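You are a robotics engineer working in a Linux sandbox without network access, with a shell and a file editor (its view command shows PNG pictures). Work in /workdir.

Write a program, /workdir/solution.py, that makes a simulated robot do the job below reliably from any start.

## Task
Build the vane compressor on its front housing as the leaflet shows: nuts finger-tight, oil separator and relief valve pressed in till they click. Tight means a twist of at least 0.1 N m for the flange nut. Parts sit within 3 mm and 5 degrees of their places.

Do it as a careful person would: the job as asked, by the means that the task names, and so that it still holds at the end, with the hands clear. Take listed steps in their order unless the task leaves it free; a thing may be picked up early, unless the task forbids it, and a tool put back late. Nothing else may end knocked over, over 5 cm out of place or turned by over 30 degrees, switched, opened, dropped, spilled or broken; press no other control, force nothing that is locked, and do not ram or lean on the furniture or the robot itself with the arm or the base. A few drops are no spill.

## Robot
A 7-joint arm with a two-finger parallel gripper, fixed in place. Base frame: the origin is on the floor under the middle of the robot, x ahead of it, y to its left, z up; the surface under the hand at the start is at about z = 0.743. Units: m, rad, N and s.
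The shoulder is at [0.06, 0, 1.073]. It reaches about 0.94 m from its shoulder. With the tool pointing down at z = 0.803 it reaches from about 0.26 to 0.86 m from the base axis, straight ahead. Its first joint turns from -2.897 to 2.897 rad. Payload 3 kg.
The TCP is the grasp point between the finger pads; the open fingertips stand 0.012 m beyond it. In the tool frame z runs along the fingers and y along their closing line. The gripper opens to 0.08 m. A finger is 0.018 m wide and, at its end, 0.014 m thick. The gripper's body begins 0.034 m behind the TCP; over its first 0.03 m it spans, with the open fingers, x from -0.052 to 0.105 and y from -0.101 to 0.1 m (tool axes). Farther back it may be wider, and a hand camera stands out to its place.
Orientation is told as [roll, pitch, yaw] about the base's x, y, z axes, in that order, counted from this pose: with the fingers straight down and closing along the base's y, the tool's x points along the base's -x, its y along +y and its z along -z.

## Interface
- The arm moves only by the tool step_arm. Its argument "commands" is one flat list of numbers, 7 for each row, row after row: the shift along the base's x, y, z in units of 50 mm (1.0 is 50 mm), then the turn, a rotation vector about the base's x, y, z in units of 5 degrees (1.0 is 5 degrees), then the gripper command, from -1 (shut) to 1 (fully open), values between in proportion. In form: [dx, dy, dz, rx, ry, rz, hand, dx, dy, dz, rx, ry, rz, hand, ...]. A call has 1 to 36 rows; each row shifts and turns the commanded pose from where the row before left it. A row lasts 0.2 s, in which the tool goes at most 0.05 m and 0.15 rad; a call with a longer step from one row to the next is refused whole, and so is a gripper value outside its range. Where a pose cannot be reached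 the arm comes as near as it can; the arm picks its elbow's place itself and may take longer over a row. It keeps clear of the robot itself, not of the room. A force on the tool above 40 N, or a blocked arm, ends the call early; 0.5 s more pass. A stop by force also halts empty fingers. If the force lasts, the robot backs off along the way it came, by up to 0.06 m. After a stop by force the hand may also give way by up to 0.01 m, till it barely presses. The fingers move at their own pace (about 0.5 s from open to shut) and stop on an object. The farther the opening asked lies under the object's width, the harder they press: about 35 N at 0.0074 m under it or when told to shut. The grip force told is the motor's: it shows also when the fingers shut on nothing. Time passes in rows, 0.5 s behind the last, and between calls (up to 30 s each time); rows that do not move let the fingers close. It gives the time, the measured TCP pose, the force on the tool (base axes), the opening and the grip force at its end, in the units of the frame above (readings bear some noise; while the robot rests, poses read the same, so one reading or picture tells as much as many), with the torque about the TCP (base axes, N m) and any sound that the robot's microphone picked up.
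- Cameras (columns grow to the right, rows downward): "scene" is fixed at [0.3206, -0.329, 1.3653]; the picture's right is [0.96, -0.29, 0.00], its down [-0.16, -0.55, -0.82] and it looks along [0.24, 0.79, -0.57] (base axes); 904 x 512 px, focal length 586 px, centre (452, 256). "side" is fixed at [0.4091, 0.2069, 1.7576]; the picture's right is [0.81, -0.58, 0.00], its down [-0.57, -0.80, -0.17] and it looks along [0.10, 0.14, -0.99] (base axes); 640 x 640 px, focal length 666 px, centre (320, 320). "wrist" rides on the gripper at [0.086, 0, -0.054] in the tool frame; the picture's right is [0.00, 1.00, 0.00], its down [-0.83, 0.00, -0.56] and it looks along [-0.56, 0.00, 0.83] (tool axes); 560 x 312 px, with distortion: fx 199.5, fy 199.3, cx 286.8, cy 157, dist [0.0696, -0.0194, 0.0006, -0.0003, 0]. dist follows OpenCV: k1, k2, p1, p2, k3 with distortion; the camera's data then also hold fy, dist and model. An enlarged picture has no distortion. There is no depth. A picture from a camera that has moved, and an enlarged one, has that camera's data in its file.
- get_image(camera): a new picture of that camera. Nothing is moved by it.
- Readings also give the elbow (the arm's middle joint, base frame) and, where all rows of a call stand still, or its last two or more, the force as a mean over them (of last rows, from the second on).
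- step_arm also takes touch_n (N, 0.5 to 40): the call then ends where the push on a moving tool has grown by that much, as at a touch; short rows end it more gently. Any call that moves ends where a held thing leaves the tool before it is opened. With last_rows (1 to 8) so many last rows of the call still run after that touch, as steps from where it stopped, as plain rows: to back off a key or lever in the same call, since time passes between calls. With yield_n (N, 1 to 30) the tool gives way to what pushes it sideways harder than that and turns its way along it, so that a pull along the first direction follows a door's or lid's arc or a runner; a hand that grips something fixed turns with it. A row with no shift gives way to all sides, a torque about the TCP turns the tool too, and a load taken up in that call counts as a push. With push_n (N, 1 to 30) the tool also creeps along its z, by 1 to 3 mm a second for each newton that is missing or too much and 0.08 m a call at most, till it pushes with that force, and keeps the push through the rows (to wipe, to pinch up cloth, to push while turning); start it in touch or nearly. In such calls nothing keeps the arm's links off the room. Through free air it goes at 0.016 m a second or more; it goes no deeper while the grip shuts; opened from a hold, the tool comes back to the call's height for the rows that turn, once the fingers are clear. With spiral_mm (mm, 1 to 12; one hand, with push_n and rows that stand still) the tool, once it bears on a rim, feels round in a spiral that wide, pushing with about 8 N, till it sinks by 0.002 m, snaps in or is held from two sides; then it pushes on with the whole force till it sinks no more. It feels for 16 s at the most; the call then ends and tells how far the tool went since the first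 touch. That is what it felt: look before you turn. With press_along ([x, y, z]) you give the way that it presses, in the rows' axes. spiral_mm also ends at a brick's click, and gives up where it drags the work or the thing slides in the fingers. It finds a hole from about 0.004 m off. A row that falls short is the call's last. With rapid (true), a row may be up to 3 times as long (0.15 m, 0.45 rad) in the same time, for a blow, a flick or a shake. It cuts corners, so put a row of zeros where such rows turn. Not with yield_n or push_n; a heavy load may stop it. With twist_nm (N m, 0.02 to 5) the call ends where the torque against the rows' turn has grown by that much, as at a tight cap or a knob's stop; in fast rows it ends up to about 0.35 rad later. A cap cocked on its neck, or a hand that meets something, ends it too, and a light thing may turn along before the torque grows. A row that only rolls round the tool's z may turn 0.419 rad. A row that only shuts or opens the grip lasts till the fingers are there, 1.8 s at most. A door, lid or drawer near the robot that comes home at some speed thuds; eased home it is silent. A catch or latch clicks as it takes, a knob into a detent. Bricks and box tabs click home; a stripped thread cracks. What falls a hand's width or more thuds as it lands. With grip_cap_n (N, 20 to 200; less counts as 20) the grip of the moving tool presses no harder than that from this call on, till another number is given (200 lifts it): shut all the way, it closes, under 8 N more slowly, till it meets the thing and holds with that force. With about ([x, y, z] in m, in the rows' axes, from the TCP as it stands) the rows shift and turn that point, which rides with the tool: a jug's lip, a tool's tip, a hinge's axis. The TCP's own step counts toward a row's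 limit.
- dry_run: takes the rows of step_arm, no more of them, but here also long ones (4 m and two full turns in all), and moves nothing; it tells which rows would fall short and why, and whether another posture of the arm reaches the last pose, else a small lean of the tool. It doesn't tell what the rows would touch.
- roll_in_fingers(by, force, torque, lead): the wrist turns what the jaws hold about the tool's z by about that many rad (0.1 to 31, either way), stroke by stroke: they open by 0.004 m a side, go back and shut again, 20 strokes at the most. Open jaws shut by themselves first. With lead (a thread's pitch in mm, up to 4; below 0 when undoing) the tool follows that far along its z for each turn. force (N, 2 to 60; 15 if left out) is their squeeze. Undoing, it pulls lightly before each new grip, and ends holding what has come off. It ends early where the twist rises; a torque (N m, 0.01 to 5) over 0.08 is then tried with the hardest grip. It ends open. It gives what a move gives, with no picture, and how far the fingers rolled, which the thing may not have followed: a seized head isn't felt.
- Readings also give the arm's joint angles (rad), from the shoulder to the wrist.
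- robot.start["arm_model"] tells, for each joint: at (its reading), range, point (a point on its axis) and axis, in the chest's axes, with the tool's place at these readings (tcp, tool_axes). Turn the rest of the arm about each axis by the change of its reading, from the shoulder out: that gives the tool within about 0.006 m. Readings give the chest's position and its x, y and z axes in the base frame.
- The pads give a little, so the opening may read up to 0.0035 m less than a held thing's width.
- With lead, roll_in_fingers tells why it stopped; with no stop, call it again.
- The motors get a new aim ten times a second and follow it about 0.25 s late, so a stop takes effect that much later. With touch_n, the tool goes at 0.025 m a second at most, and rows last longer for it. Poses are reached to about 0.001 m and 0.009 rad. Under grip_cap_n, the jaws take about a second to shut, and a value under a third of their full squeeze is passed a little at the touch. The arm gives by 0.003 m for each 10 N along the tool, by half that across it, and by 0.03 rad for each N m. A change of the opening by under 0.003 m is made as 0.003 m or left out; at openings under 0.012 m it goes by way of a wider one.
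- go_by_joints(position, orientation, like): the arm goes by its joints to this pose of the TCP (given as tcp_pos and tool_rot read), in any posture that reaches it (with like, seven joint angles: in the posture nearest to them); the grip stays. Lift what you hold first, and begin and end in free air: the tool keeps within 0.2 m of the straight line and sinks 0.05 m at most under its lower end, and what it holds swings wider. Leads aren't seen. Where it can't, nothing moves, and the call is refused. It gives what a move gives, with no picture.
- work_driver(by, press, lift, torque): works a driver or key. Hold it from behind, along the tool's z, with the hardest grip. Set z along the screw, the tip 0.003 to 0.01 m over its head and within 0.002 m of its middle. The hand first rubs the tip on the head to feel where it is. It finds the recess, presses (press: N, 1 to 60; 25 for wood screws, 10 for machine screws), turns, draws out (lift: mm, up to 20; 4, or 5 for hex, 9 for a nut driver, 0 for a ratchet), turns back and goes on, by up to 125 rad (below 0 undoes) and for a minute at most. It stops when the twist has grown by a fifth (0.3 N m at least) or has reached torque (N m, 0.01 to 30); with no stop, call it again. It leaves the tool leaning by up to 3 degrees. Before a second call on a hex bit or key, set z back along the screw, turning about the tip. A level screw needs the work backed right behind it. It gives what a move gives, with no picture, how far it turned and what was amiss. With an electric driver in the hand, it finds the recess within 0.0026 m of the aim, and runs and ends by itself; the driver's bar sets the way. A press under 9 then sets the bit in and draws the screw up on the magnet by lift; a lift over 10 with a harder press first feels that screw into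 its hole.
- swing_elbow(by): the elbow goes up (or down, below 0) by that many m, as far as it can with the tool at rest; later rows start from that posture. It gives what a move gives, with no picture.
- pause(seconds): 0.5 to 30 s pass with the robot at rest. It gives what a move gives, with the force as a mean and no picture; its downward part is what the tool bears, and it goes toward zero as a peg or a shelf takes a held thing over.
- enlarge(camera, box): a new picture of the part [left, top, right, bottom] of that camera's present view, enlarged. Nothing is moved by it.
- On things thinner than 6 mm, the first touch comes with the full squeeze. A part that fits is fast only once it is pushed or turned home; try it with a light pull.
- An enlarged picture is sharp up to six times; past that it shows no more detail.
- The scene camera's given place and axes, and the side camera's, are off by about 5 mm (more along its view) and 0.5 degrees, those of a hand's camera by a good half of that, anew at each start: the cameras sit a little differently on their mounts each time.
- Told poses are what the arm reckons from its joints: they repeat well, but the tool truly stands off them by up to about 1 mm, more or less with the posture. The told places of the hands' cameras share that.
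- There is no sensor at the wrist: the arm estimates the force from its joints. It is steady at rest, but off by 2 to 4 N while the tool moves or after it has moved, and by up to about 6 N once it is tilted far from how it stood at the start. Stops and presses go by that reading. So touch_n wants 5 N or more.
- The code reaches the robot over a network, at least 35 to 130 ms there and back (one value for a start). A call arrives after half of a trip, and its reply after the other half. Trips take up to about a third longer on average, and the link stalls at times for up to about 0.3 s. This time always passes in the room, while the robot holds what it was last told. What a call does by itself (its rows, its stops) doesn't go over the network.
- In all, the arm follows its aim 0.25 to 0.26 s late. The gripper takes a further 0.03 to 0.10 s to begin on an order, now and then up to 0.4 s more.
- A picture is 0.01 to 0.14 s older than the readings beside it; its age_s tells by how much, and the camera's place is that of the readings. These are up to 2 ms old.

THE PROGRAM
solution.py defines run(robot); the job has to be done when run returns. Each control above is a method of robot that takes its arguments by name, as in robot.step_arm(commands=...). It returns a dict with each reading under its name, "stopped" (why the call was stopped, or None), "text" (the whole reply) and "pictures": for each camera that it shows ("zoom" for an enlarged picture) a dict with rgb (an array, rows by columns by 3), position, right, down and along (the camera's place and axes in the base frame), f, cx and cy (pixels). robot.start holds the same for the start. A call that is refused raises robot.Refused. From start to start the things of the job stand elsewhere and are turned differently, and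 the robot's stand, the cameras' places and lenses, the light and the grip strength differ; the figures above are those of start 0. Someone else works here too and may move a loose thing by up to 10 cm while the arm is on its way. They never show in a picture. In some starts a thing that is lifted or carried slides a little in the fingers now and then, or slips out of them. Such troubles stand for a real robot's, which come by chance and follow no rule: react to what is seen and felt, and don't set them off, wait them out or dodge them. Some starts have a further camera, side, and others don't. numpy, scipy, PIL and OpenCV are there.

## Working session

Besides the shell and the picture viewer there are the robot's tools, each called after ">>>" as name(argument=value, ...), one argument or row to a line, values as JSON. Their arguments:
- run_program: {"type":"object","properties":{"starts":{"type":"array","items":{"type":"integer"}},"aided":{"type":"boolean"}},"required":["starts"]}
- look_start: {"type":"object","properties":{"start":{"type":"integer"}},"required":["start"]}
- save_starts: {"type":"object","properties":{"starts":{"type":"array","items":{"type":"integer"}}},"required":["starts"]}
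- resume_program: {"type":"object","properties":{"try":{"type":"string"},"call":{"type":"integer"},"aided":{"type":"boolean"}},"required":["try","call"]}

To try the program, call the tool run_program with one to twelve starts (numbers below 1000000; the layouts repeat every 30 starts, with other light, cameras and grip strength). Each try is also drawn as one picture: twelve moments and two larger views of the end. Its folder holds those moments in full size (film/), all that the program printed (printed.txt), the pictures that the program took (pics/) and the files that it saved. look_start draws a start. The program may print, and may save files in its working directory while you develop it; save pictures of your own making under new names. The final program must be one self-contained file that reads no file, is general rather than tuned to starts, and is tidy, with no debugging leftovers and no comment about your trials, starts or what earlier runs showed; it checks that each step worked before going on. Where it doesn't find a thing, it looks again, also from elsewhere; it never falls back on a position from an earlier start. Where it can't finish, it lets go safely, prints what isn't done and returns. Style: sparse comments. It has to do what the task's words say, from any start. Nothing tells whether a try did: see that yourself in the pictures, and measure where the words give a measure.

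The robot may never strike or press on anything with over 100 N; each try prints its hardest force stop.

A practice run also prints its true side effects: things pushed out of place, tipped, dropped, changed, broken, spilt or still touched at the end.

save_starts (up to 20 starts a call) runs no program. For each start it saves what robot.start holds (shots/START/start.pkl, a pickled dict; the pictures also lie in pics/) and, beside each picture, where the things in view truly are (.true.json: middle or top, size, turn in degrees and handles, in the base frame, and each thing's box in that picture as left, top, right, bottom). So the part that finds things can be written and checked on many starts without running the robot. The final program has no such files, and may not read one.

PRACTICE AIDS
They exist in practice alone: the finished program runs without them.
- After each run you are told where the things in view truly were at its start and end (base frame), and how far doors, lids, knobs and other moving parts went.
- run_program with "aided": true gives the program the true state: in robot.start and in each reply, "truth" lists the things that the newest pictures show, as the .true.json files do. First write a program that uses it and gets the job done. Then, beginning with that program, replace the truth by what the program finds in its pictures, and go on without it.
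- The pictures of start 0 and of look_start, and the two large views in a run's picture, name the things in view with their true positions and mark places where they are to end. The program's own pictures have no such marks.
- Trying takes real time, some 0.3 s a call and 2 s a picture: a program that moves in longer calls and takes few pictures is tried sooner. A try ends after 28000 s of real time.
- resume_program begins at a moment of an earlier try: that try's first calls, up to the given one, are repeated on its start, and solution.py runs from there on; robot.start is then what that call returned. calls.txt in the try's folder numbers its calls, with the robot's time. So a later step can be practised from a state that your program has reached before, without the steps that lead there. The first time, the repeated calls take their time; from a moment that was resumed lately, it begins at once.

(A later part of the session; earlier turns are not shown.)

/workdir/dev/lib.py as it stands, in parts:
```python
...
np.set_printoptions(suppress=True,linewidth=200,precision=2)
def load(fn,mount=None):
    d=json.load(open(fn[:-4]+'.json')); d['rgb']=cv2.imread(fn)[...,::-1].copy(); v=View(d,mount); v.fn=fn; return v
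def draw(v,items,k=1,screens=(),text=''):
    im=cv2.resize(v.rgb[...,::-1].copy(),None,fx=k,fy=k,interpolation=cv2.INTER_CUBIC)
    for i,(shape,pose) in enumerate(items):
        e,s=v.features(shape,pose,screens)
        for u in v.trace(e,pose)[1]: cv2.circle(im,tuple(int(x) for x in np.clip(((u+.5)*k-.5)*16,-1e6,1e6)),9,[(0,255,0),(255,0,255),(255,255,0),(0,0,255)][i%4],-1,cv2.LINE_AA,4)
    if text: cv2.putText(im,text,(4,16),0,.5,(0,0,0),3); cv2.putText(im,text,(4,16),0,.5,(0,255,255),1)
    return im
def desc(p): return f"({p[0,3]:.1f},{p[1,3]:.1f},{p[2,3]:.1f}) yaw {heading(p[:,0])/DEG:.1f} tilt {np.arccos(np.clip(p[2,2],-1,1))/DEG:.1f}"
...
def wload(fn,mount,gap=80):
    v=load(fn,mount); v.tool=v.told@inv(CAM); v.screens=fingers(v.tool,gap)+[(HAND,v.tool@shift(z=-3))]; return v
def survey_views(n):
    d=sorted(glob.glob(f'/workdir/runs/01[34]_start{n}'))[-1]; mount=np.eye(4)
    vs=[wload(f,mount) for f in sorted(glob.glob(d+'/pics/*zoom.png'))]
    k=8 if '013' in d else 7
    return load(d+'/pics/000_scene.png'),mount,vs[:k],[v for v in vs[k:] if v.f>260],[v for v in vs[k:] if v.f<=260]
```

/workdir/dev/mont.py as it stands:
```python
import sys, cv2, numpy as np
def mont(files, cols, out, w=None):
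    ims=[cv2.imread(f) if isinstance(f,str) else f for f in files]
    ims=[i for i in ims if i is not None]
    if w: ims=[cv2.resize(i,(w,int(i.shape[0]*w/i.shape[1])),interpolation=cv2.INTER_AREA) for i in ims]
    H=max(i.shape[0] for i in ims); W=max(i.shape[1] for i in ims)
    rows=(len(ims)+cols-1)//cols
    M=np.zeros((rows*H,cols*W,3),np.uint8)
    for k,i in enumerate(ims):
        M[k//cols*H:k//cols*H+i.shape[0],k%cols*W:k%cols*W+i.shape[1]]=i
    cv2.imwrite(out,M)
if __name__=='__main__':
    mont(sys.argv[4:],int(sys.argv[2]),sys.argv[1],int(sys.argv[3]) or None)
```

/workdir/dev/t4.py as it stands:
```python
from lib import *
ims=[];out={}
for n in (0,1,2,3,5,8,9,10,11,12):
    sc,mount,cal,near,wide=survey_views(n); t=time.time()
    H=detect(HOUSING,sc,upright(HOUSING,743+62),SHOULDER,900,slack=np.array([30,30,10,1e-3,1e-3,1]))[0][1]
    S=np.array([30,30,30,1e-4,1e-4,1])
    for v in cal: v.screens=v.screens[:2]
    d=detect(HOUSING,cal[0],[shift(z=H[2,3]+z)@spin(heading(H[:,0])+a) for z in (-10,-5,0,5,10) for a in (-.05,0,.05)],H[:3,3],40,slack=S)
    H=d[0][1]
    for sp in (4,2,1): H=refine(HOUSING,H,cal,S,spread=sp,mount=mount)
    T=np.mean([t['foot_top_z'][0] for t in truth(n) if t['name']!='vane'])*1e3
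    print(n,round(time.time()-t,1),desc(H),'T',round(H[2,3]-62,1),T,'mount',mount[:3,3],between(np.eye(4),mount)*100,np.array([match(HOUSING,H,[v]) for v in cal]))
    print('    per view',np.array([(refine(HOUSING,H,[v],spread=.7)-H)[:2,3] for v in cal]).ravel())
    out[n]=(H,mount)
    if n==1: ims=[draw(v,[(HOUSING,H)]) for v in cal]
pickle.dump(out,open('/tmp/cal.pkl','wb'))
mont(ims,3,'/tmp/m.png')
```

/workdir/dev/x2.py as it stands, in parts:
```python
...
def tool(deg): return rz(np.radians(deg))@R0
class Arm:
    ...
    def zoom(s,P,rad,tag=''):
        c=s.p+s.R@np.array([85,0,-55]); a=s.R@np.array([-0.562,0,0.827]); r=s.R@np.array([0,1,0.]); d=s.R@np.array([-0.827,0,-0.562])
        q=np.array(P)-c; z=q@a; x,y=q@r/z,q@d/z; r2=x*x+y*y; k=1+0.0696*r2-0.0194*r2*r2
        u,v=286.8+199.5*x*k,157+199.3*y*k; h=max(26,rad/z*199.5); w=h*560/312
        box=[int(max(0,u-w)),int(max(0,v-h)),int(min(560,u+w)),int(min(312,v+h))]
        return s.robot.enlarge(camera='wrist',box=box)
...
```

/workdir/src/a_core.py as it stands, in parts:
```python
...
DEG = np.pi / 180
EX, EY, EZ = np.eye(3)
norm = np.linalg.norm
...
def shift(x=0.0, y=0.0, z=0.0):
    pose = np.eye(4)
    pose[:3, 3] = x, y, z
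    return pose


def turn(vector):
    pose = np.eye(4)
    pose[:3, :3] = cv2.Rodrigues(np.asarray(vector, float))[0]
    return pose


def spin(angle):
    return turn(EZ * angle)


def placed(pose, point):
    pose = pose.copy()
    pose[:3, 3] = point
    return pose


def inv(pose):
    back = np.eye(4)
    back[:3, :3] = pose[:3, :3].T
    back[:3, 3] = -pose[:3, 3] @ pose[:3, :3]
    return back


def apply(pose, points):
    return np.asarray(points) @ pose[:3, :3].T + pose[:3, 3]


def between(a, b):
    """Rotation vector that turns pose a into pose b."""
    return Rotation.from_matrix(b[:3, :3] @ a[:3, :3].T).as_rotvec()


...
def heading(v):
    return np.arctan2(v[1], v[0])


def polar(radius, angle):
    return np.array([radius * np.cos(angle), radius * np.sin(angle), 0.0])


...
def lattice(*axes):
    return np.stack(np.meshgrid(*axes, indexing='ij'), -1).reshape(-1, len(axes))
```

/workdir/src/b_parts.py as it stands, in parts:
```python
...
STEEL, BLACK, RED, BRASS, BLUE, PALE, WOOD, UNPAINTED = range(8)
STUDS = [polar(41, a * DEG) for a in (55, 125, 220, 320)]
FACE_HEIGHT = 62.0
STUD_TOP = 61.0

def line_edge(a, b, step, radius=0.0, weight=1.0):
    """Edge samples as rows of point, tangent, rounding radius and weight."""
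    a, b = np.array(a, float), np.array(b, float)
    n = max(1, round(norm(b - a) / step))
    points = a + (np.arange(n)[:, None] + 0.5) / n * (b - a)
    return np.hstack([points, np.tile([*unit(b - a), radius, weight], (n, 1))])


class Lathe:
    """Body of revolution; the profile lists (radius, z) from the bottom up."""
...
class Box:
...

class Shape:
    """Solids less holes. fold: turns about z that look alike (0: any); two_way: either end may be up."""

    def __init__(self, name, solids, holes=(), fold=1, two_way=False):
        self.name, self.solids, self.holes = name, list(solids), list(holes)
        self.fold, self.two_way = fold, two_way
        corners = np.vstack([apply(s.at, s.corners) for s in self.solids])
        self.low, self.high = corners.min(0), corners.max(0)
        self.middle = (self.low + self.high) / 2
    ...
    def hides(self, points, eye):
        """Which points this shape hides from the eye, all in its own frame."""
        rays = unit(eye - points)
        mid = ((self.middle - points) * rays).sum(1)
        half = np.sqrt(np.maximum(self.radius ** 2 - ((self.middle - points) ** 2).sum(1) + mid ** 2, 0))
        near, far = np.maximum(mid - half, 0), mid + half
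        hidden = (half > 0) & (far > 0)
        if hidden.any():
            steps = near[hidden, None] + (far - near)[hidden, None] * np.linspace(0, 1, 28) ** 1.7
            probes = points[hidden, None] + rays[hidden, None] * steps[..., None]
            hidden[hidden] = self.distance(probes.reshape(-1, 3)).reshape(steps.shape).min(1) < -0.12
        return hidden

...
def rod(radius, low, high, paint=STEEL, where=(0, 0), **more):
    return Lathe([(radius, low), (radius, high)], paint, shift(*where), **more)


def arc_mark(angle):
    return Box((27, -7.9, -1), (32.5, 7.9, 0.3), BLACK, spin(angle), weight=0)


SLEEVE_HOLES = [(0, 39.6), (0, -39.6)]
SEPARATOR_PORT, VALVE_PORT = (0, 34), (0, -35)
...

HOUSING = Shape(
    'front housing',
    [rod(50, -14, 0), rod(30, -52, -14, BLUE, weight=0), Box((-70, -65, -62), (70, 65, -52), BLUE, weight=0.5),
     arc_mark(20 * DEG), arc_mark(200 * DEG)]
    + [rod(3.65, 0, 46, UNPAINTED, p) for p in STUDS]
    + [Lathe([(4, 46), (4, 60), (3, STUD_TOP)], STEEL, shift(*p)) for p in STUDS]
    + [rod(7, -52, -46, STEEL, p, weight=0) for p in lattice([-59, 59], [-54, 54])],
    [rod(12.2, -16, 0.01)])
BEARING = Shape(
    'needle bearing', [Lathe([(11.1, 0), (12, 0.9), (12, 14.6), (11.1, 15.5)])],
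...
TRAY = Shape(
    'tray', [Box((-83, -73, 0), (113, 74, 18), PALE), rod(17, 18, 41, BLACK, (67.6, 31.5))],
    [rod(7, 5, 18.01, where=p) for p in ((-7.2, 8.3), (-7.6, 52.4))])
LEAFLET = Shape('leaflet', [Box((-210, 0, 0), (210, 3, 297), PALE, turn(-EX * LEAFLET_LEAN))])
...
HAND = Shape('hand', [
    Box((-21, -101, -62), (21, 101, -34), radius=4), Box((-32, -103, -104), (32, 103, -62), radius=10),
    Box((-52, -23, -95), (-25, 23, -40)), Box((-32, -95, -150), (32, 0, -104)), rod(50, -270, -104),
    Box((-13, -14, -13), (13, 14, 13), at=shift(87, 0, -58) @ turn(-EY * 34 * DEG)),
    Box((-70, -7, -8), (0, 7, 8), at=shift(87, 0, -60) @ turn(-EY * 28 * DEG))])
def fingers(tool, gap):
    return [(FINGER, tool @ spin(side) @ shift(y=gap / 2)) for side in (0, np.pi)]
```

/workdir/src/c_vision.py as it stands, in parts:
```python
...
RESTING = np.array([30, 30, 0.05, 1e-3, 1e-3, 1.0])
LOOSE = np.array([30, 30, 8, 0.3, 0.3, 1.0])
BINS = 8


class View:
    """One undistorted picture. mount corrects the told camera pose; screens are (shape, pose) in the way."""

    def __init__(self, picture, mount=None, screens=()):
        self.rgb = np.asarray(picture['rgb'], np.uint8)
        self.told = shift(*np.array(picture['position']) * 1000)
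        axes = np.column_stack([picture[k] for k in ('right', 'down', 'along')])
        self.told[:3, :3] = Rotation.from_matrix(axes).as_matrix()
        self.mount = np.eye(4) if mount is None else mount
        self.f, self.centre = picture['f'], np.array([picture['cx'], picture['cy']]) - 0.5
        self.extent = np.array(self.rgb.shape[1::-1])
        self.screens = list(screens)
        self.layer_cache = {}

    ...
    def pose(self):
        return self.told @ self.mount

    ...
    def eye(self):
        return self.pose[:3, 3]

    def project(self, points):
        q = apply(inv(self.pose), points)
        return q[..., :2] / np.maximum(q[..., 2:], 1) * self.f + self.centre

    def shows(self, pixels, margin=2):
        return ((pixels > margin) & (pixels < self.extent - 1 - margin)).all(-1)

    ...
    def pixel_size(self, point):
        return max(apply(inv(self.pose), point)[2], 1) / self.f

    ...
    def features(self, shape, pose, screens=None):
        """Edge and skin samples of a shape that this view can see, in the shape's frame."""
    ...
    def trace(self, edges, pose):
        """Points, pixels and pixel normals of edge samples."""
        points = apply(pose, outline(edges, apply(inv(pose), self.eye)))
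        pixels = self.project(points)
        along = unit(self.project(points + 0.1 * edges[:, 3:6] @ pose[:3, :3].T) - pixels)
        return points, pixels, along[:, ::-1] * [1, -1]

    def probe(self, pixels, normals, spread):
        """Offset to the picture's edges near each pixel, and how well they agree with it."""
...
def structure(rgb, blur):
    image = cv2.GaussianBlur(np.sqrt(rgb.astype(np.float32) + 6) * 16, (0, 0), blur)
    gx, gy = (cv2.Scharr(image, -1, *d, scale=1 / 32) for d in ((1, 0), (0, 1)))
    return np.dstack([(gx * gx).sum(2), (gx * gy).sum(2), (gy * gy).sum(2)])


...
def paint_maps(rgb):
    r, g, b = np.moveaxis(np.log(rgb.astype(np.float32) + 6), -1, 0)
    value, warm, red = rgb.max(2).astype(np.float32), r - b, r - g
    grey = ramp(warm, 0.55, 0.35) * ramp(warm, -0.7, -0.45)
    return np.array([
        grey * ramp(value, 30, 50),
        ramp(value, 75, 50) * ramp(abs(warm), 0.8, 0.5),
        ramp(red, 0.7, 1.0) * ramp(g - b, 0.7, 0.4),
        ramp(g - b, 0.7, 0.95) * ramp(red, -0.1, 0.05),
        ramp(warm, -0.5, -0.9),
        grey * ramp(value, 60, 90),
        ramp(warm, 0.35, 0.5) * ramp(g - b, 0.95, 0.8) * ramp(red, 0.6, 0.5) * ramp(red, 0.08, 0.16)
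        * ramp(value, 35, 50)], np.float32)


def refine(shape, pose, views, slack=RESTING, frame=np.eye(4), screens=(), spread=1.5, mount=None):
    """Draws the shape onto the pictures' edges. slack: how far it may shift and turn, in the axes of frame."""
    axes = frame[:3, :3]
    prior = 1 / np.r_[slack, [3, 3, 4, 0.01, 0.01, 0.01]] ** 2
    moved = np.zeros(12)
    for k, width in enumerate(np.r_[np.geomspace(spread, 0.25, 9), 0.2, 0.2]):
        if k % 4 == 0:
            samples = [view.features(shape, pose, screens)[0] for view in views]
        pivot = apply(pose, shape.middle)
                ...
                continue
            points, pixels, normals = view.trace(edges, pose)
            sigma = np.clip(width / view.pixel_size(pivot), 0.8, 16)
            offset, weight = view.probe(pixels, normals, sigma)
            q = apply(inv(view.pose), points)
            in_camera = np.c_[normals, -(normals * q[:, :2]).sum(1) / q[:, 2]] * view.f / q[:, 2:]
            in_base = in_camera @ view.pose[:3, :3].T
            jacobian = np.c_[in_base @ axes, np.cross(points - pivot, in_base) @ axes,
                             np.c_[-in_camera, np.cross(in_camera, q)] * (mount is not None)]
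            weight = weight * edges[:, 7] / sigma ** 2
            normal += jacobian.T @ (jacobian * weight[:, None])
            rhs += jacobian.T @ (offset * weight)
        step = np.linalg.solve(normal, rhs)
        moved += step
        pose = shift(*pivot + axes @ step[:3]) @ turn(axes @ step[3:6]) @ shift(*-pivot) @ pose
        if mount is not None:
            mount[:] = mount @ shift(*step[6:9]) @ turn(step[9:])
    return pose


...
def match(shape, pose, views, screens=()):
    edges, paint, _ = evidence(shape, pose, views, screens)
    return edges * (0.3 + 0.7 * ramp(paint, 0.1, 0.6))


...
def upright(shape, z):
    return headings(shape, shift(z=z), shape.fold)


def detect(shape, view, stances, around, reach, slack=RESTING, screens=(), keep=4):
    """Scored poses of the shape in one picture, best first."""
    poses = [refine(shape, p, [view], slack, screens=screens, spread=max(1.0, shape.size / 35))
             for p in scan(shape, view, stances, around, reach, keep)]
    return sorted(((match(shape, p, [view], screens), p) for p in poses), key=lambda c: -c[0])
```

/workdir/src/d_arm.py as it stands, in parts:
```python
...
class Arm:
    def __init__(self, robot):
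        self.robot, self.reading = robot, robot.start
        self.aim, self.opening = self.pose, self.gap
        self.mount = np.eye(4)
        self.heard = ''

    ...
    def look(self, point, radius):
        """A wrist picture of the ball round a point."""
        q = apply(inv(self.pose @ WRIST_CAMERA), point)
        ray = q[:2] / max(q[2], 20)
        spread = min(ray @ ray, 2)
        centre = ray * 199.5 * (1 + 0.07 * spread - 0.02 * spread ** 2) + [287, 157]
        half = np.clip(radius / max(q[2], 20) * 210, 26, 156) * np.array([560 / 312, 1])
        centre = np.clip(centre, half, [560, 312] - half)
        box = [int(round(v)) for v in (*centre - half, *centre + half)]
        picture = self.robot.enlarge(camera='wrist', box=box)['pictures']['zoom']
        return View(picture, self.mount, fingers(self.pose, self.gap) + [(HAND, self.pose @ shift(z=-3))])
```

View /tmp/m.png

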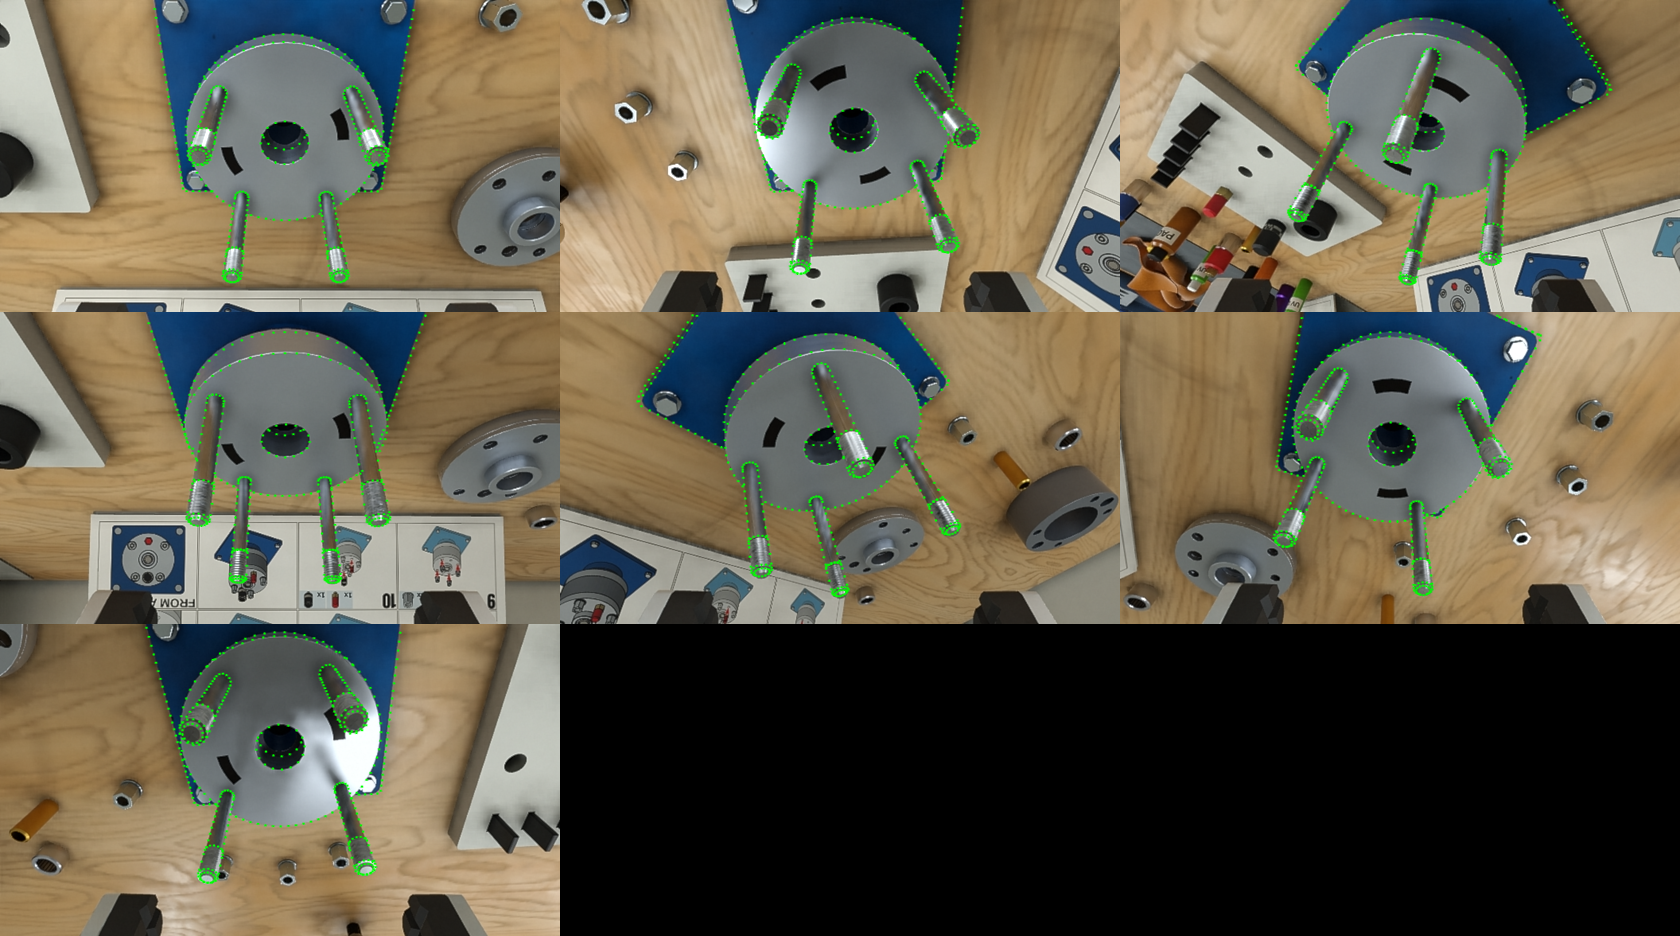

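```bash
cd /workdir && cat >> dev/lib.py <<'EOF'
def tune(make,p,steps,cases,slack,rounds=2,mounts=False,screens=lambda c:(),spread=1):
    base=make(**p)
    def mk(q):
        s=make(**q); s.__dict__['skin']=base.skin; return s
    def sc(s):
        tot=np.zeros(2)
        for c in cases:
            for v in c[1]:
                e,_=v.features(s,c[0],screens(c))
                if len(e)<3: continue
                _,px,nr=v.trace(e,c[0]); tot+=v.probe(px,nr,max(.8,.15/v.pixel_size(c[0][:3,3])))[1].sum(),len(e)
        return tot[0]/tot[1]
    for r in range(rounds):
        s=mk(p)
        for c in cases: c[0]=refine(s,c[0],c[1],slack,spread=spread,mount=c[1][0].mount if mounts else None,screens=screens(c))
        for k,st in steps.items():
            xs=p[k]+st*np.arange(-4,5)/(1+r); ys=np.array([sc(mk({**p,k:x})) for x in xs]); p[k]=float(xs[np.convolve(np.pad(ys,1,'edge'),[.5,1,.5],'valid').argmax()])
            if r==0: print('  ',k,round(p[k],2),(ys-ys.min())*100)
        print({k:round(v,2) for k,v in p.items()},round(sc(mk(p)),3),flush=True)
    return p
EOF
cat > dev/t5.py <<'EOF'
from lib import *
cal=pickle.load(open('/tmp/cal.pkl','rb')); cases=[]
for n in (0,1,9,12):
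    sc,mount,c,near,wide=survey_views(n); mount[:]=cal[n][1]
    for v in c: v.screens=[]
    cases.append([cal[n][0],c])
def make(R,th,bx,by,bz,rs,zt,top,rt,ch,rb,db,rth):
    return Shape('h',[rod(R,-th,0), rod(30,-52,-14,BLUE,weight=0), Box((-bx,-by,-62),(bx,by,bz),BLUE,weight=0.5)]
    + [rod(rs,0,zt,UNPAINTED,p) for p in STUDS]+[Lathe([(rth,zt),(rth,top-ch),(rt,top)],STEEL,shift(*p)) for p in STUDS],[rod(rb,-db,.01)])
tune(make,dict(R=50,th=14,bx=70,by=65,bz=-52,rs=3.65,zt=46,top=61,rt=3,ch=1,rb=12.2,db=16,rth=4),dict(R=.1,th=.5,bx=.3,by=.3,bz=.5,rs=.07,zt=.5,top=.25,rt=.15,ch=.2,rb=.08,db=.5,rth=.07),cases,np.array([30,30,30,1e-4,1e-4,1]),mounts=True)
for c in cases: print(desc(c[0]),c[1][0].mount[:3,3],between(np.eye(4),c[1][0].mount)*100)
EOF
cat > dev/t6.py <<'EOF'
from lib import *
cal=pickle.load(open('/tmp/cal.pkl','rb')); cases=[]; lc=[]; ims=[]
for n in (0,1,3,9,12):
    sc,mount,c,near,wide=survey_views(n); mount[:]=cal[n][1]; H=cal[n][0]; T=H[2,3]-62; t=time.time()
    sm=sc.mount; Hs=detect(HOUSING,sc,[placed(H,[0,0,H[2,3]])],H[:3,3],60)[0][1]; sc.told=shift(*(H-Hs)[:3,3])@sc.told
    refine(HOUSING,H,[sc],np.full(6,1e-4),mount=sm,spread=3)
    d=detect(TRAY,sc,upright(TRAY,T),H[:3,3],450); print(n,'tray',[(round(s,2),desc(inv(H)@p)) for s,p in d[:2]],time.time()-t)
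    P=d[0][1]
    for sp in (6,2): P=refine(TRAY,P,near,spread=sp)
    print('   ',desc(inv(H)@P),match(TRAY,P,near))
    cases.append([P,[v for v in near if v.shows(v.project(P[:3,3]),-50)]])
    d=detect(LEAFLET,sc,[shift(z=T)@spin(heading(H[:,0])+a*DEG) for a in range(-20,21,2)],apply(H,[0,230,0]),200); print(n,'leaf',[(round(s,2),desc(inv(H)@p)) for s,p in d[:2]],time.time()-t)
    L=d[0][1]
    for sp in (10,4): L=refine(LEAFLET,L,wide+near+[sc],spread=sp)
    print('   ',desc(inv(H)@L),match(LEAFLET,L,near+wide))
    lc.append([L,wide+[sc]]); ims+=[draw(v,[(LEAFLET,L),(TRAY,P),(HOUSING,H)]) for v in (sc,wide[0],wide[3])]
mont(ims,3,'/tmp/m.png',600)
def make(x0,x1,y0,y1,h,hr,hz,hx,hy,hi,r,ax,ay,by):
    return Shape('t',[Box((x0,y0,0),(x1,y1,h),PALE),rod(hr,h,hz,BLACK,(hx,hy))],[rod(r,5,h+.01,where=p) for p in ((ax,ay),(ax,by))]+[rod(hi,5,hz+.01,where=(hx,hy))])
tune(make,dict(x0=-83,x1=113,y0=-73,y1=74,h=18,hr=17,hz=41,hx=67.6,hy=31.5,hi=9,r=7,ax=-7.3,ay=8.3,by=52.4),dict(x0=.3,x1=.3,y0=.3,y1=.3,h=.3,hr=.4,hz=.7,hx=.5,hy=.5,hi=.3,r=.15,ax=.2,ay=.2,by=.2),cases,RESTING,3)
EOF
(python3 dev/t5.py > /tmp/o5 2>&1 &) ; python3 dev/t6.py; sleep 45; cat /tmp/o5
```

```text
0 tray [(np.float64(0.8), '(232.3,24.5,-62.0) yaw 91.8 tilt 0.1'), (np.float64(0.62), '(230.3,54.3,-62.0) yaw -88.1 tilt 0.1')] 4.203291177749634
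    (232.3,24.5,-62.0) yaw 91.8 tilt 0.1 0.0
0 leaf [(np.float64(0.34), '(161.1,175.4,-61.9) yaw -5.2 tilt 0.0'), (np.float64(0.24), '(-37.9,355.8,-62.0) yaw -15.1 tilt 0.0')] 4.605857610702515
    (160.9,174.6,-61.9) yaw -5.3 tilt 0.1 0.0
1 tray [(np.float64(0.82), '(206.9,-35.1,-62.0) yaw 89.5 tilt 0.1'), (np.float64(0.42), '(206.0,-12.6,-62.0) yaw -90.4 tilt 0.1')] 2.2709860801696777
    (206.9,-35.1,-62.0) yaw 89.5 tilt 0.1 0.0
1 leaf [(np.float64(0.68), '(-19.4,185.6,-61.9) yaw -0.5 tilt 0.0'), (np.float64(0.6), '(158.0,185.0,-61.9) yaw -0.3 tilt 0.0')] 2.690772533416748
    (-20.0,186.5,-61.8) yaw -0.9 tilt 0.1 0.0
3 tray [(np.float64(0.67), '(207.5,-45.4,-62.0) yaw 89.0 tilt 0.0'), (np.float64(0.39), '(219.4,-15.4,-62.0) yaw -90.7 tilt 0.0')] 3.4580137729644775
    (207.5,-45.4,-62.0) yaw 89.0 tilt 0.0 0.0
3 leaf [(np.float64(0.73), '(-120.2,161.0,-61.9) yaw -1.8 tilt 0.1'), (np.float64(0.33), '(73.2,155.0,-62.0) yaw -1.9 tilt 0.0')] 3.9450135231018066
    (-120.1,160.6,-61.7) yaw -1.8 tilt 0.2 0.0
9 tray [(np.float64(0.8), '(198.6,-39.1,-62.0) yaw 88.2 tilt 0.0'), (np.float64(0.61), '(198.4,-9.1,-62.0) yaw -91.8 tilt 0.0')] 1.8627169132232666
    (198.6,-39.1,-62.0) yaw 88.2 tilt 0.0 0.0
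9 leaf [(np.float64(0.67), '(73.7,161.3,-62.0) yaw 4.2 tilt 0.0'), (np.float64(0.26), '(-58.2,8.4,-62.0) yaw -1.1 tilt 0.0')] 2.344290018081665
    (81.7,161.8,-62.0) yaw 4.3 tilt 0.1 0.0
12 tray [(np.float64(0.83), '(217.7,15.7,-62.0) yaw 106.0 tilt 0.1'), (np.float64(0.61), '(208.5,44.1,-62.0) yaw -73.9 tilt 0.1')] 1.3637187480926514
    (217.7,15.7,-62.0) yaw 106.0 tilt 0.1 0.0
12 leaf [(np.float64(0.76), '(-10.8,183.7,-61.9) yaw 1.4 tilt 0.0'), (np.float64(0.57), '(159.2,185.2,-61.9) yaw 0.1 tilt 0.0')] 1.7490417957305908
    (-10.9,183.8,-62.0) yaw 1.5 tilt 0.1 0.0
   x0 -84.2 [nan nan nan nan nan nan nan nan nan]
   x1 111.8 [nan nan nan nan nan nan nan nan nan]
   y0 -74.2 [nan nan nan nan nan nan nan nan nan]
   y1 72.8 [nan nan nan nan nan nan nan nan nan]
   h 16.8 [nan nan nan nan nan nan nan nan nan]
   hr 15.4 [nan nan nan nan nan nan nan nan nan]
   hz 38.2 [nan nan nan nan nan nan nan nan nan]
   hx 65.6 [nan nan nan nan nan nan nan nan nan]
   hy 29.5 [nan nan nan nan nan nan nan nan nan]
   hi 7.8 [nan nan nan nan nan nan nan nan nan]
   r 6.4 [nan nan nan nan nan nan nan nan nan]
   ax -8.1 [nan nan nan nan nan nan nan nan nan]
   ay 7.5 [nan nan nan nan nan nan nan nan nan]
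   by 51.6 [nan nan nan nan nan nan nan nan nan]
{'x0': -84.2, 'x1': 111.8, 'y0': -74.2, 'y1': 72.8, 'h': 16.8, 'hr': 15.4, 'hz': 38.2, 'hx': 65.6, 'hy': 29.5, 'hi': 7.8, 'r': 6.4, 'ax': -8.1, 'ay': 7.5, 'by': 51.6} nan
{'x0': -84.8, 'x1': 111.2, 'y0': -74.8, 'y1': 72.2, 'h': 16.2, 'hr': 14.6, 'hz': 36.8, 'hx': 64.6, 'hy': 28.5, 'hi': 7.2, 'r': 6.1, 'ax': -8.5, 'ay': 7.1, 'by': 51.2} nan
{'x0': -85.2, 'x1': 110.8, 'y0': -75.2, 'y1': 71.8, 'h': 15.8, 'hr': 14.07, 'hz': 35.87, 'hx': 63.93, 'hy': 27.83, 'hi': 6.8, 'r': 5.9, 'ax': -8.77, 'ay': 6.83, 'by': 50.93} nan
   R 50.0 [0.45 1.73 2.9  3.76 4.09 3.8  2.89 1.52 0.  ]
   th 15.5 [0.   0.21 0.44 0.72 1.06 1.48 1.85 1.92 1.59]
   bx 69.4 [2.31 3.82 4.42 3.75 2.12 0.74 0.11 0.03 0.  ]
   by 64.4 [1.7  2.73 2.97 2.46 1.52 0.7  0.21 0.   0.02]
   bz -52.0 [1.22 2.26 3.25 3.97 4.2  3.82 2.8  1.4  0.  ]
   rs 3.65 [0.71 2.   3.03 3.54 3.56 3.24 2.38 1.34 0.  ]
   zt 46.5 [0.   0.24 0.6  1.47 2.66 3.13 2.3  1.18 0.7 ]
   top 61.25 [0.   0.41 0.92 1.69 2.42 2.72 2.34 1.56 0.43]
   rt 3.6 [0.31 0.11 0.   0.22 0.72 1.37 1.83 2.06 1.98]
   ch 1.2 [0.   0.82 1.55 1.88 2.24 2.38 2.18 1.84 1.42]
   rb 12.12 [0.85 1.03 1.15 1.15 1.05 0.88 0.63 0.33 0.  ]
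   db 15.5 [0.31 0.49 0.61 0.63 0.54 0.35 0.17 0.05 0.  ]
   rth 4.0 [0.   0.98 2.3  3.11 3.37 3.17 2.47 1.37 0.03]
{'R': 50.0, 'th': 15.5, 'bx': 69.4, 'by': 64.4, 'bz': -52.0, 'rs': 3.65, 'zt': 46.5, 'top': 61.25, 'rt': 3.6, 'ch': 1.2, 'rb': 12.12, 'db': 15.5, 'rth': 4.0} 0.665
{'R': 50.0, 'th': 15.5, 'bx': 69.55, 'by': 64.4, 'bz': -52.0, 'rs': 3.61, 'zt': 46.75, 'top': 61.25, 'rt': 3.6, 'ch': 0.8, 'rb': 12.08, 'db': 15.25, 'rth': 4.0} 0.689
(565.6,385.7,805.1) yaw -57.8 tilt 0.0 [ 1.46 -1.91  3.87] [-0.42 -0.38 -0.27]
(609.8,-184.8,811.5) yaw -102.2 tilt 0.0 [-1.81 -0.2  -0.28] [-0.84  0.28 -0.05]
(524.7,573.9,798.6) yaw -44.7 tilt 0.0 [ 2.86 -3.52  7.74] [-0.5  -0.3   0.68]
(525.1,571.0,794.3) yaw -39.9 tilt 0.0 [ 0.27 -1.58  0.94] [-0.7  -0.27  0.21]/workdir/dev/lib.py:43: RuntimeWarning: invalid value encountered in scalar divide
  return tot[0]/tot[1]
```

View /tmp/m.png

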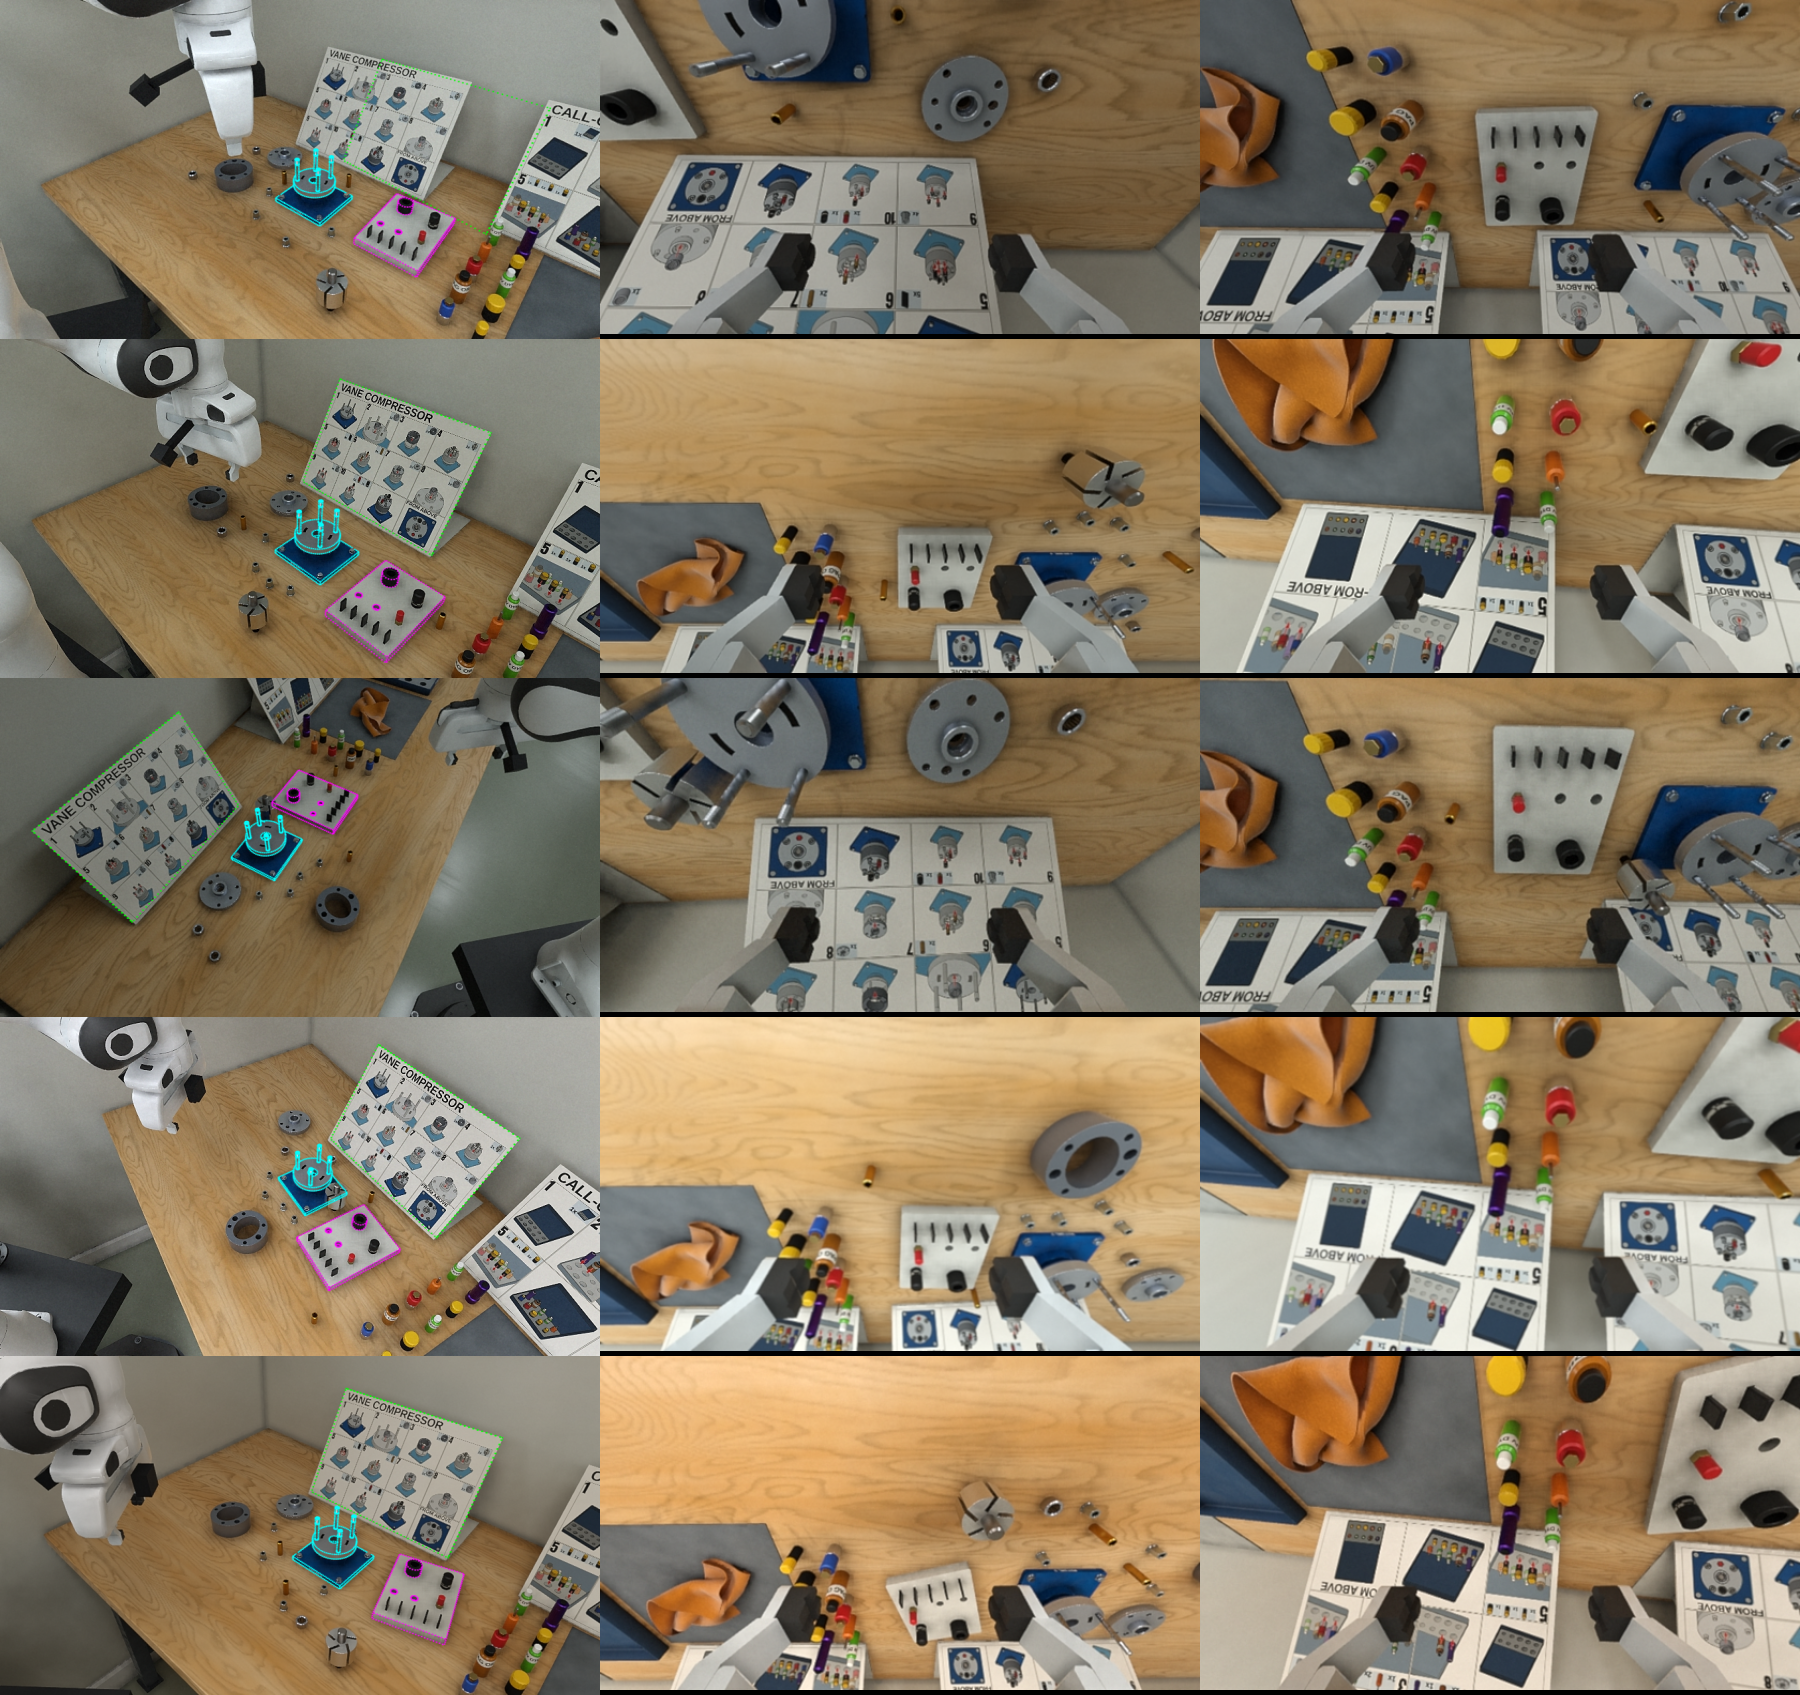

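```bash
cd /workdir && python3 - <<'EOF'
s=open('src/b_parts.py').read()
s=s.replace("near, far = np.maximum(mid - half, 0), mid + half","near, far = np.maximum(mid - half, 0), np.minimum(mid + half, norm(eye - points, axis=1))")
s=s.replace("hidden = (half > 0) & (far > 0)","hidden = far > near")
s=s.replace('''def arc_mark(angle):
    return Box((27, -7.9, -1), (32.5, 7.9, 0.3), BLACK, spin(angle), weight=0)


''','')
s=s.replace('''class Shape:''','''class ArcMark:
    """One of the two black ports on the housing's face."""
    paint, weight, half = BLACK, 2.0, 15.7 * DEG
    corners = lattice([26, 33], [-9, 9], [-1, 0.3])

    def __init__(self, angle):
        self.at = spin(angle)

    def distance(self, x, y, z):
        return np.maximum.reduce([abs(np.hypot(x, y) - 30) - 2.85, (abs(np.arctan2(y, x)) - self.half) * 30,
                                  z - 0.3, -1 - z])

    def edges(self, step):
        rim = [polar(r, a * self.half) + 0.3 * EZ for r, way in ((27.15, 1), (32.85, -1))
               for a in np.linspace(-way, way, 7)]
        return [line_edge(a, b, step / 2) for a, b in zip(rim, rim[1:] + rim[:1])]


class Shape:''')
i=s.index("HOUSING = Shape("); j=s.index("BEARING = Shape(")
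s=s[:i]+'''HOUSING = Shape(
    'front housing',
    [rod(50, -15.6, 0), rod(30, -52, -15.6, BLUE, weight=0), ArcMark(20 * DEG), ArcMark(200 * DEG),
     Box((-69.5, -64.5, -62), (69.5, 64.5, -52), BLUE, weight=0.3)]
    + [rod(3.62, 0, 46.7, UNPAINTED, p) for p in STUDS]
    + [Lathe([(4, 46.7), (4, STUD_TOP - 1), (3.2, STUD_TOP)], STEEL, shift(*p), weight=0.5) for p in STUDS]
    + [rod(7, -52, -46, STEEL, p, weight=0) for p in lattice([-59, 59], [-54, 54])],
    [rod(12.15, -15.5, 0.01)])
'''+s[j:]
s=s.replace("STUD_TOP = 61.0","STUD_TOP = 61.4")
open('src/b_parts.py','w').write(s)
s=open('src/c_vision.py').read()
s=s.replace('''class View:
    """One undistorted picture. mount corrects the told camera pose; screens are (shape, pose) in the way."""

    def __init__(self, picture, mount=None, screens=()):
        self.rgb = np.asarray(picture['rgb'], np.uint8)
''','''class Camera:
    """What sets a camera apart: mount corrects its told pose, gain its colours."""

    def __init__(self, picture):
        self.mount = np.eye(4)
        pixels = np.asarray(picture['rgb'], float).reshape(-1, 3)
        wood = pixels[(pixels[:, 0] > 1.4 * pixels[:, 2]) & (pixels[:, 1] > 40)]
        self.gain = BEECH / np.median(wood, axis=0) if len(wood) > 2000 else np.ones(3)


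class View:
    """One undistorted picture; screens are (shape, pose) pairs that stand in its way."""

    def __init__(self, picture, camera, screens=()):
        self.camera = camera
        self.rgb = (picture['rgb'] * camera.gain).astype(np.float32)
''').replace('''        self.mount = np.eye(4) if mount is None else mount
''','').replace("self.told @ self.mount","self.told @ self.camera.mount").replace("BINS = 8\n","BINS = 8\nBEECH = np.array([160.0, 122, 76])\n")
s=s.replace("rgb.astype(np.float32) + 6","rgb + 6").replace("rgb.max(2).astype(np.float32)","rgb.max(2)")
s=s.replace("spread=1.5, mount=None)","spread=1.5, camera=None)").replace("(mount is not None)]","(camera is not None)]").replace('''        if mount is not None:
            mount[:] = mount @''','''        if camera:
            camera.mount = camera.mount @''')
open('src/c_vision.py','w').write(s)
s=open('src/d_arm.py').read()
s=s.replace("self.mount = np.eye(4)","self.camera = None").replace("return View(picture, self.mount, fingers(self.pose, self.gap) + [(HAND, self.pose @ shift(z=-3))])","self.camera = self.camera or Camera(picture)\n        return View(picture, self.camera, fingers(self.pose, self.gap))")
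open('src/d_arm.py','w').write(s)
s=open('dev/lib.py').read()
s=s.replace("def load(fn,mount=None):","def load(fn,cam=None):").replace("v=View(d,mount)","v=View(d,cam or Camera(d))").replace("v.rgb[...,::-1].copy()","np.clip(v.rgb[...,::-1],0,255).astype(np.uint8)").replace("+[(HAND,v.tool@shift(z=-3))]","")
s=s.replace("; mount=np.eye(4)\n","; mount=load(sorted(glob.glob(d+'/pics/*zoom.png'))[12]).camera\n")
s=s.replace("mount=c[1][0].mount if","camera=c[1][0].camera if")
open('dev/lib.py','w').write(s)
s=open('dev/t4.py').read()
s=s.replace("mount=mount)","camera=mount)").replace("mount[:3,3],between(np.eye(4),mount)","mount.mount[:3,3],between(np.eye(4),mount.mount)").replace("(H,mount)","(H,mount.mount)").replace("    print('    per view'","    0 and print('    per view'")
open('dev/t4.py','w').write(s)
s=open('dev/t6.py').read()
s=s.replace("mount[:]=","mount.mount=").replace("sm=sc.mount","sm=sc.camera").replace("mount=sm","camera=sm").replace("print(n,","0 and print(n,")
s+='''
def make(w,h,lean,z0,t):
    return Shape('l',[Box((-w,0,z0),(w,t,h),PALE,turn(-EX*lean*DEG))])
tune(make,dict(w=210,h=297,lean=27,z0=0,t=3),dict(w=1,h=1.5,lean=.6,z0=1,t=.7),lc[1:],RESTING,3,spread=4)
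'''
open('dev/t6.py','w').write(s)
EOF
python3 dev/t4.py; python3 dev/t6.py | grep -v '^   [a-z]'
```

```text
0 7.9 (565.6,385.8,804.9) yaw -57.8 tilt 0.0 T 742.9 743.0 mount [ 1.49 -1.76  3.84] [-0.33 -0.41 -0.25] [0.78 0.72 0.74 0.75 0.73 0.77 0.73 0.79]
1 7.2 (609.8,-184.8,811.4) yaw -102.3 tilt 0.0 T 749.4 750.0 mount [-1.7  -0.05 -0.4 ] [-0.78  0.2   0.01] [0.81 0.79 0.74 0.63 0.66 0.74 0.74]
2 1.9 (703.5,-23.1,792.1) yaw -87.8 tilt 0.0 T 730.1 730.0000000000001 mount [0.91 0.15 3.26] [-0.2   0.19  0.11] [0.74 0.75 0.7  0.71 0.69 0.74 0.72]
3 6.8 (496.4,615.6,809.7) yaw -40.0 tilt 0.0 T 747.7 748.0 mount [ 0.01 -0.46  0.07] [ 0.11  0.33 -0.58] [0.73 0.77 0.75 0.74 0.7  0.74 0.78 0.69]
5 2.4 (736.4,250.2,797.0) yaw -77.9 tilt 0.0 T 735.0 734.0 mount [ 0.53 -2.7   1.22] [-0.16 -0.81  0.8 ] [0.69 0.67 0.61 0.67 0.66 0.73 0.68]
8 2.7 (563.7,447.5,803.0) yaw -46.3 tilt 0.0 T 741.0 740.0000000000001 mount [-0.45 -2.69 -2.75] [-0.15  0.37 -0.35] [0.68 0.72 0.63 0.69 0.62 0.7  0.69]
9 2.5 (524.7,574.0,798.6) yaw -44.7 tilt 0.0 T 736.6 736.0 mount [ 2.86 -3.32  7.65] [-0.41 -0.3   0.7 ] [0.73 0.74 0.68 0.68 0.67 0.71 0.72]
10 4.7 (637.3,-121.2,797.8) yaw -104.9 tilt 0.0 T 735.8 736.0 mount [-0.87 -2.41 -1.38] [-0.18 -0.48  0.3 ] [0.77 0.65 0.65 0.68 0.71 0.73 0.7 ]
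11 1.1 (631.9,396.1,800.4) yaw -57.6 tilt 0.0 T 738.4 737.9999999999999 mount [-0.78 -3.39  6.58] [-0.37  0.41 -0.77] [0.8  0.76 0.61 0.7  0.74 0.74 0.71]
12 1.2 (525.1,571.0,794.2) yaw -39.8 tilt 0.0 T 732.2 732.9999999999999 mount [ 0.11 -1.53  0.84] [-0.68 -0.18  0.14] [0.78 0.76 0.74 0.74 0.73 0.74 0.68]
    (232.2,25.2,-61.6) yaw 92.2 tilt 0.2 0.603427622308112
    (160.5,172.6,-62.0) yaw -2.2 tilt 0.2 0.36420445357758535
    (208.7,-34.3,-61.8) yaw 90.0 tilt 0.1 0.5923577561487307
    (-18.3,184.4,-61.7) yaw -0.5 tilt 0.2 0.567819210209108
    (207.3,-45.8,-61.9) yaw 89.1 tilt 0.1 0.6610125923261274
    (-122.1,149.4,-61.6) yaw -2.3 tilt 0.5 0.57151830450458
    (200.3,-38.5,-61.9) yaw 88.1 tilt 0.2 0.5987912023757784
    (84.1,161.2,-61.6) yaw 3.9 tilt 0.3 0.4620827287505453
    (218.0,14.8,-62.1) yaw 105.8 tilt 0.1 0.6155571554615893
    (-10.0,178.9,-61.9) yaw 1.4 tilt 0.2 0.5194021698819824
{'x0': -83.0, 'x1': 113.0, 'y0': -72.7, 'y1': 73.7, 'h': 18.0, 'hr': 17.0, 'hz': 41.0, 'hx': 67.6, 'hy': 31.0, 'hi': 9.0, 'r': 6.7, 'ax': -7.1, 'ay': 8.5, 'by': 52.6} 0.67
{'x0': -83.0, 'x1': 113.0, 'y0': -72.55, 'y1': 73.7, 'h': 18.0, 'hr': 16.8, 'hz': 41.7, 'hx': 67.35, 'hy': 30.75, 'hi': 8.7, 'r': 6.78, 'ax': -7.0, 'ay': 8.5, 'by': 52.5} 0.689
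{'x0': -83.0, 'x1': 113.0, 'y0': -72.55, 'y1': 73.7, 'h': 17.9, 'hr': 16.8, 'hz': 42.17, 'hx': 67.18, 'hy': 30.75, 'hi': 8.7, 'r': 6.73, 'ax': -6.93, 'ay': 8.57, 'by': 52.57} 0.696
{'w': 210.0, 'h': 297.0, 'lean': 27.0, 'z0': 0.0, 't': 3.0} 0.565
{'w': 210.0, 'h': 297.75, 'lean': 27.0, 'z0': -0.5, 't': 3.0} 0.584
{'w': 210.0, 'h': 297.75, 'lean': 27.2, 'z0': -0.5, 't': 2.77} 0.601
```

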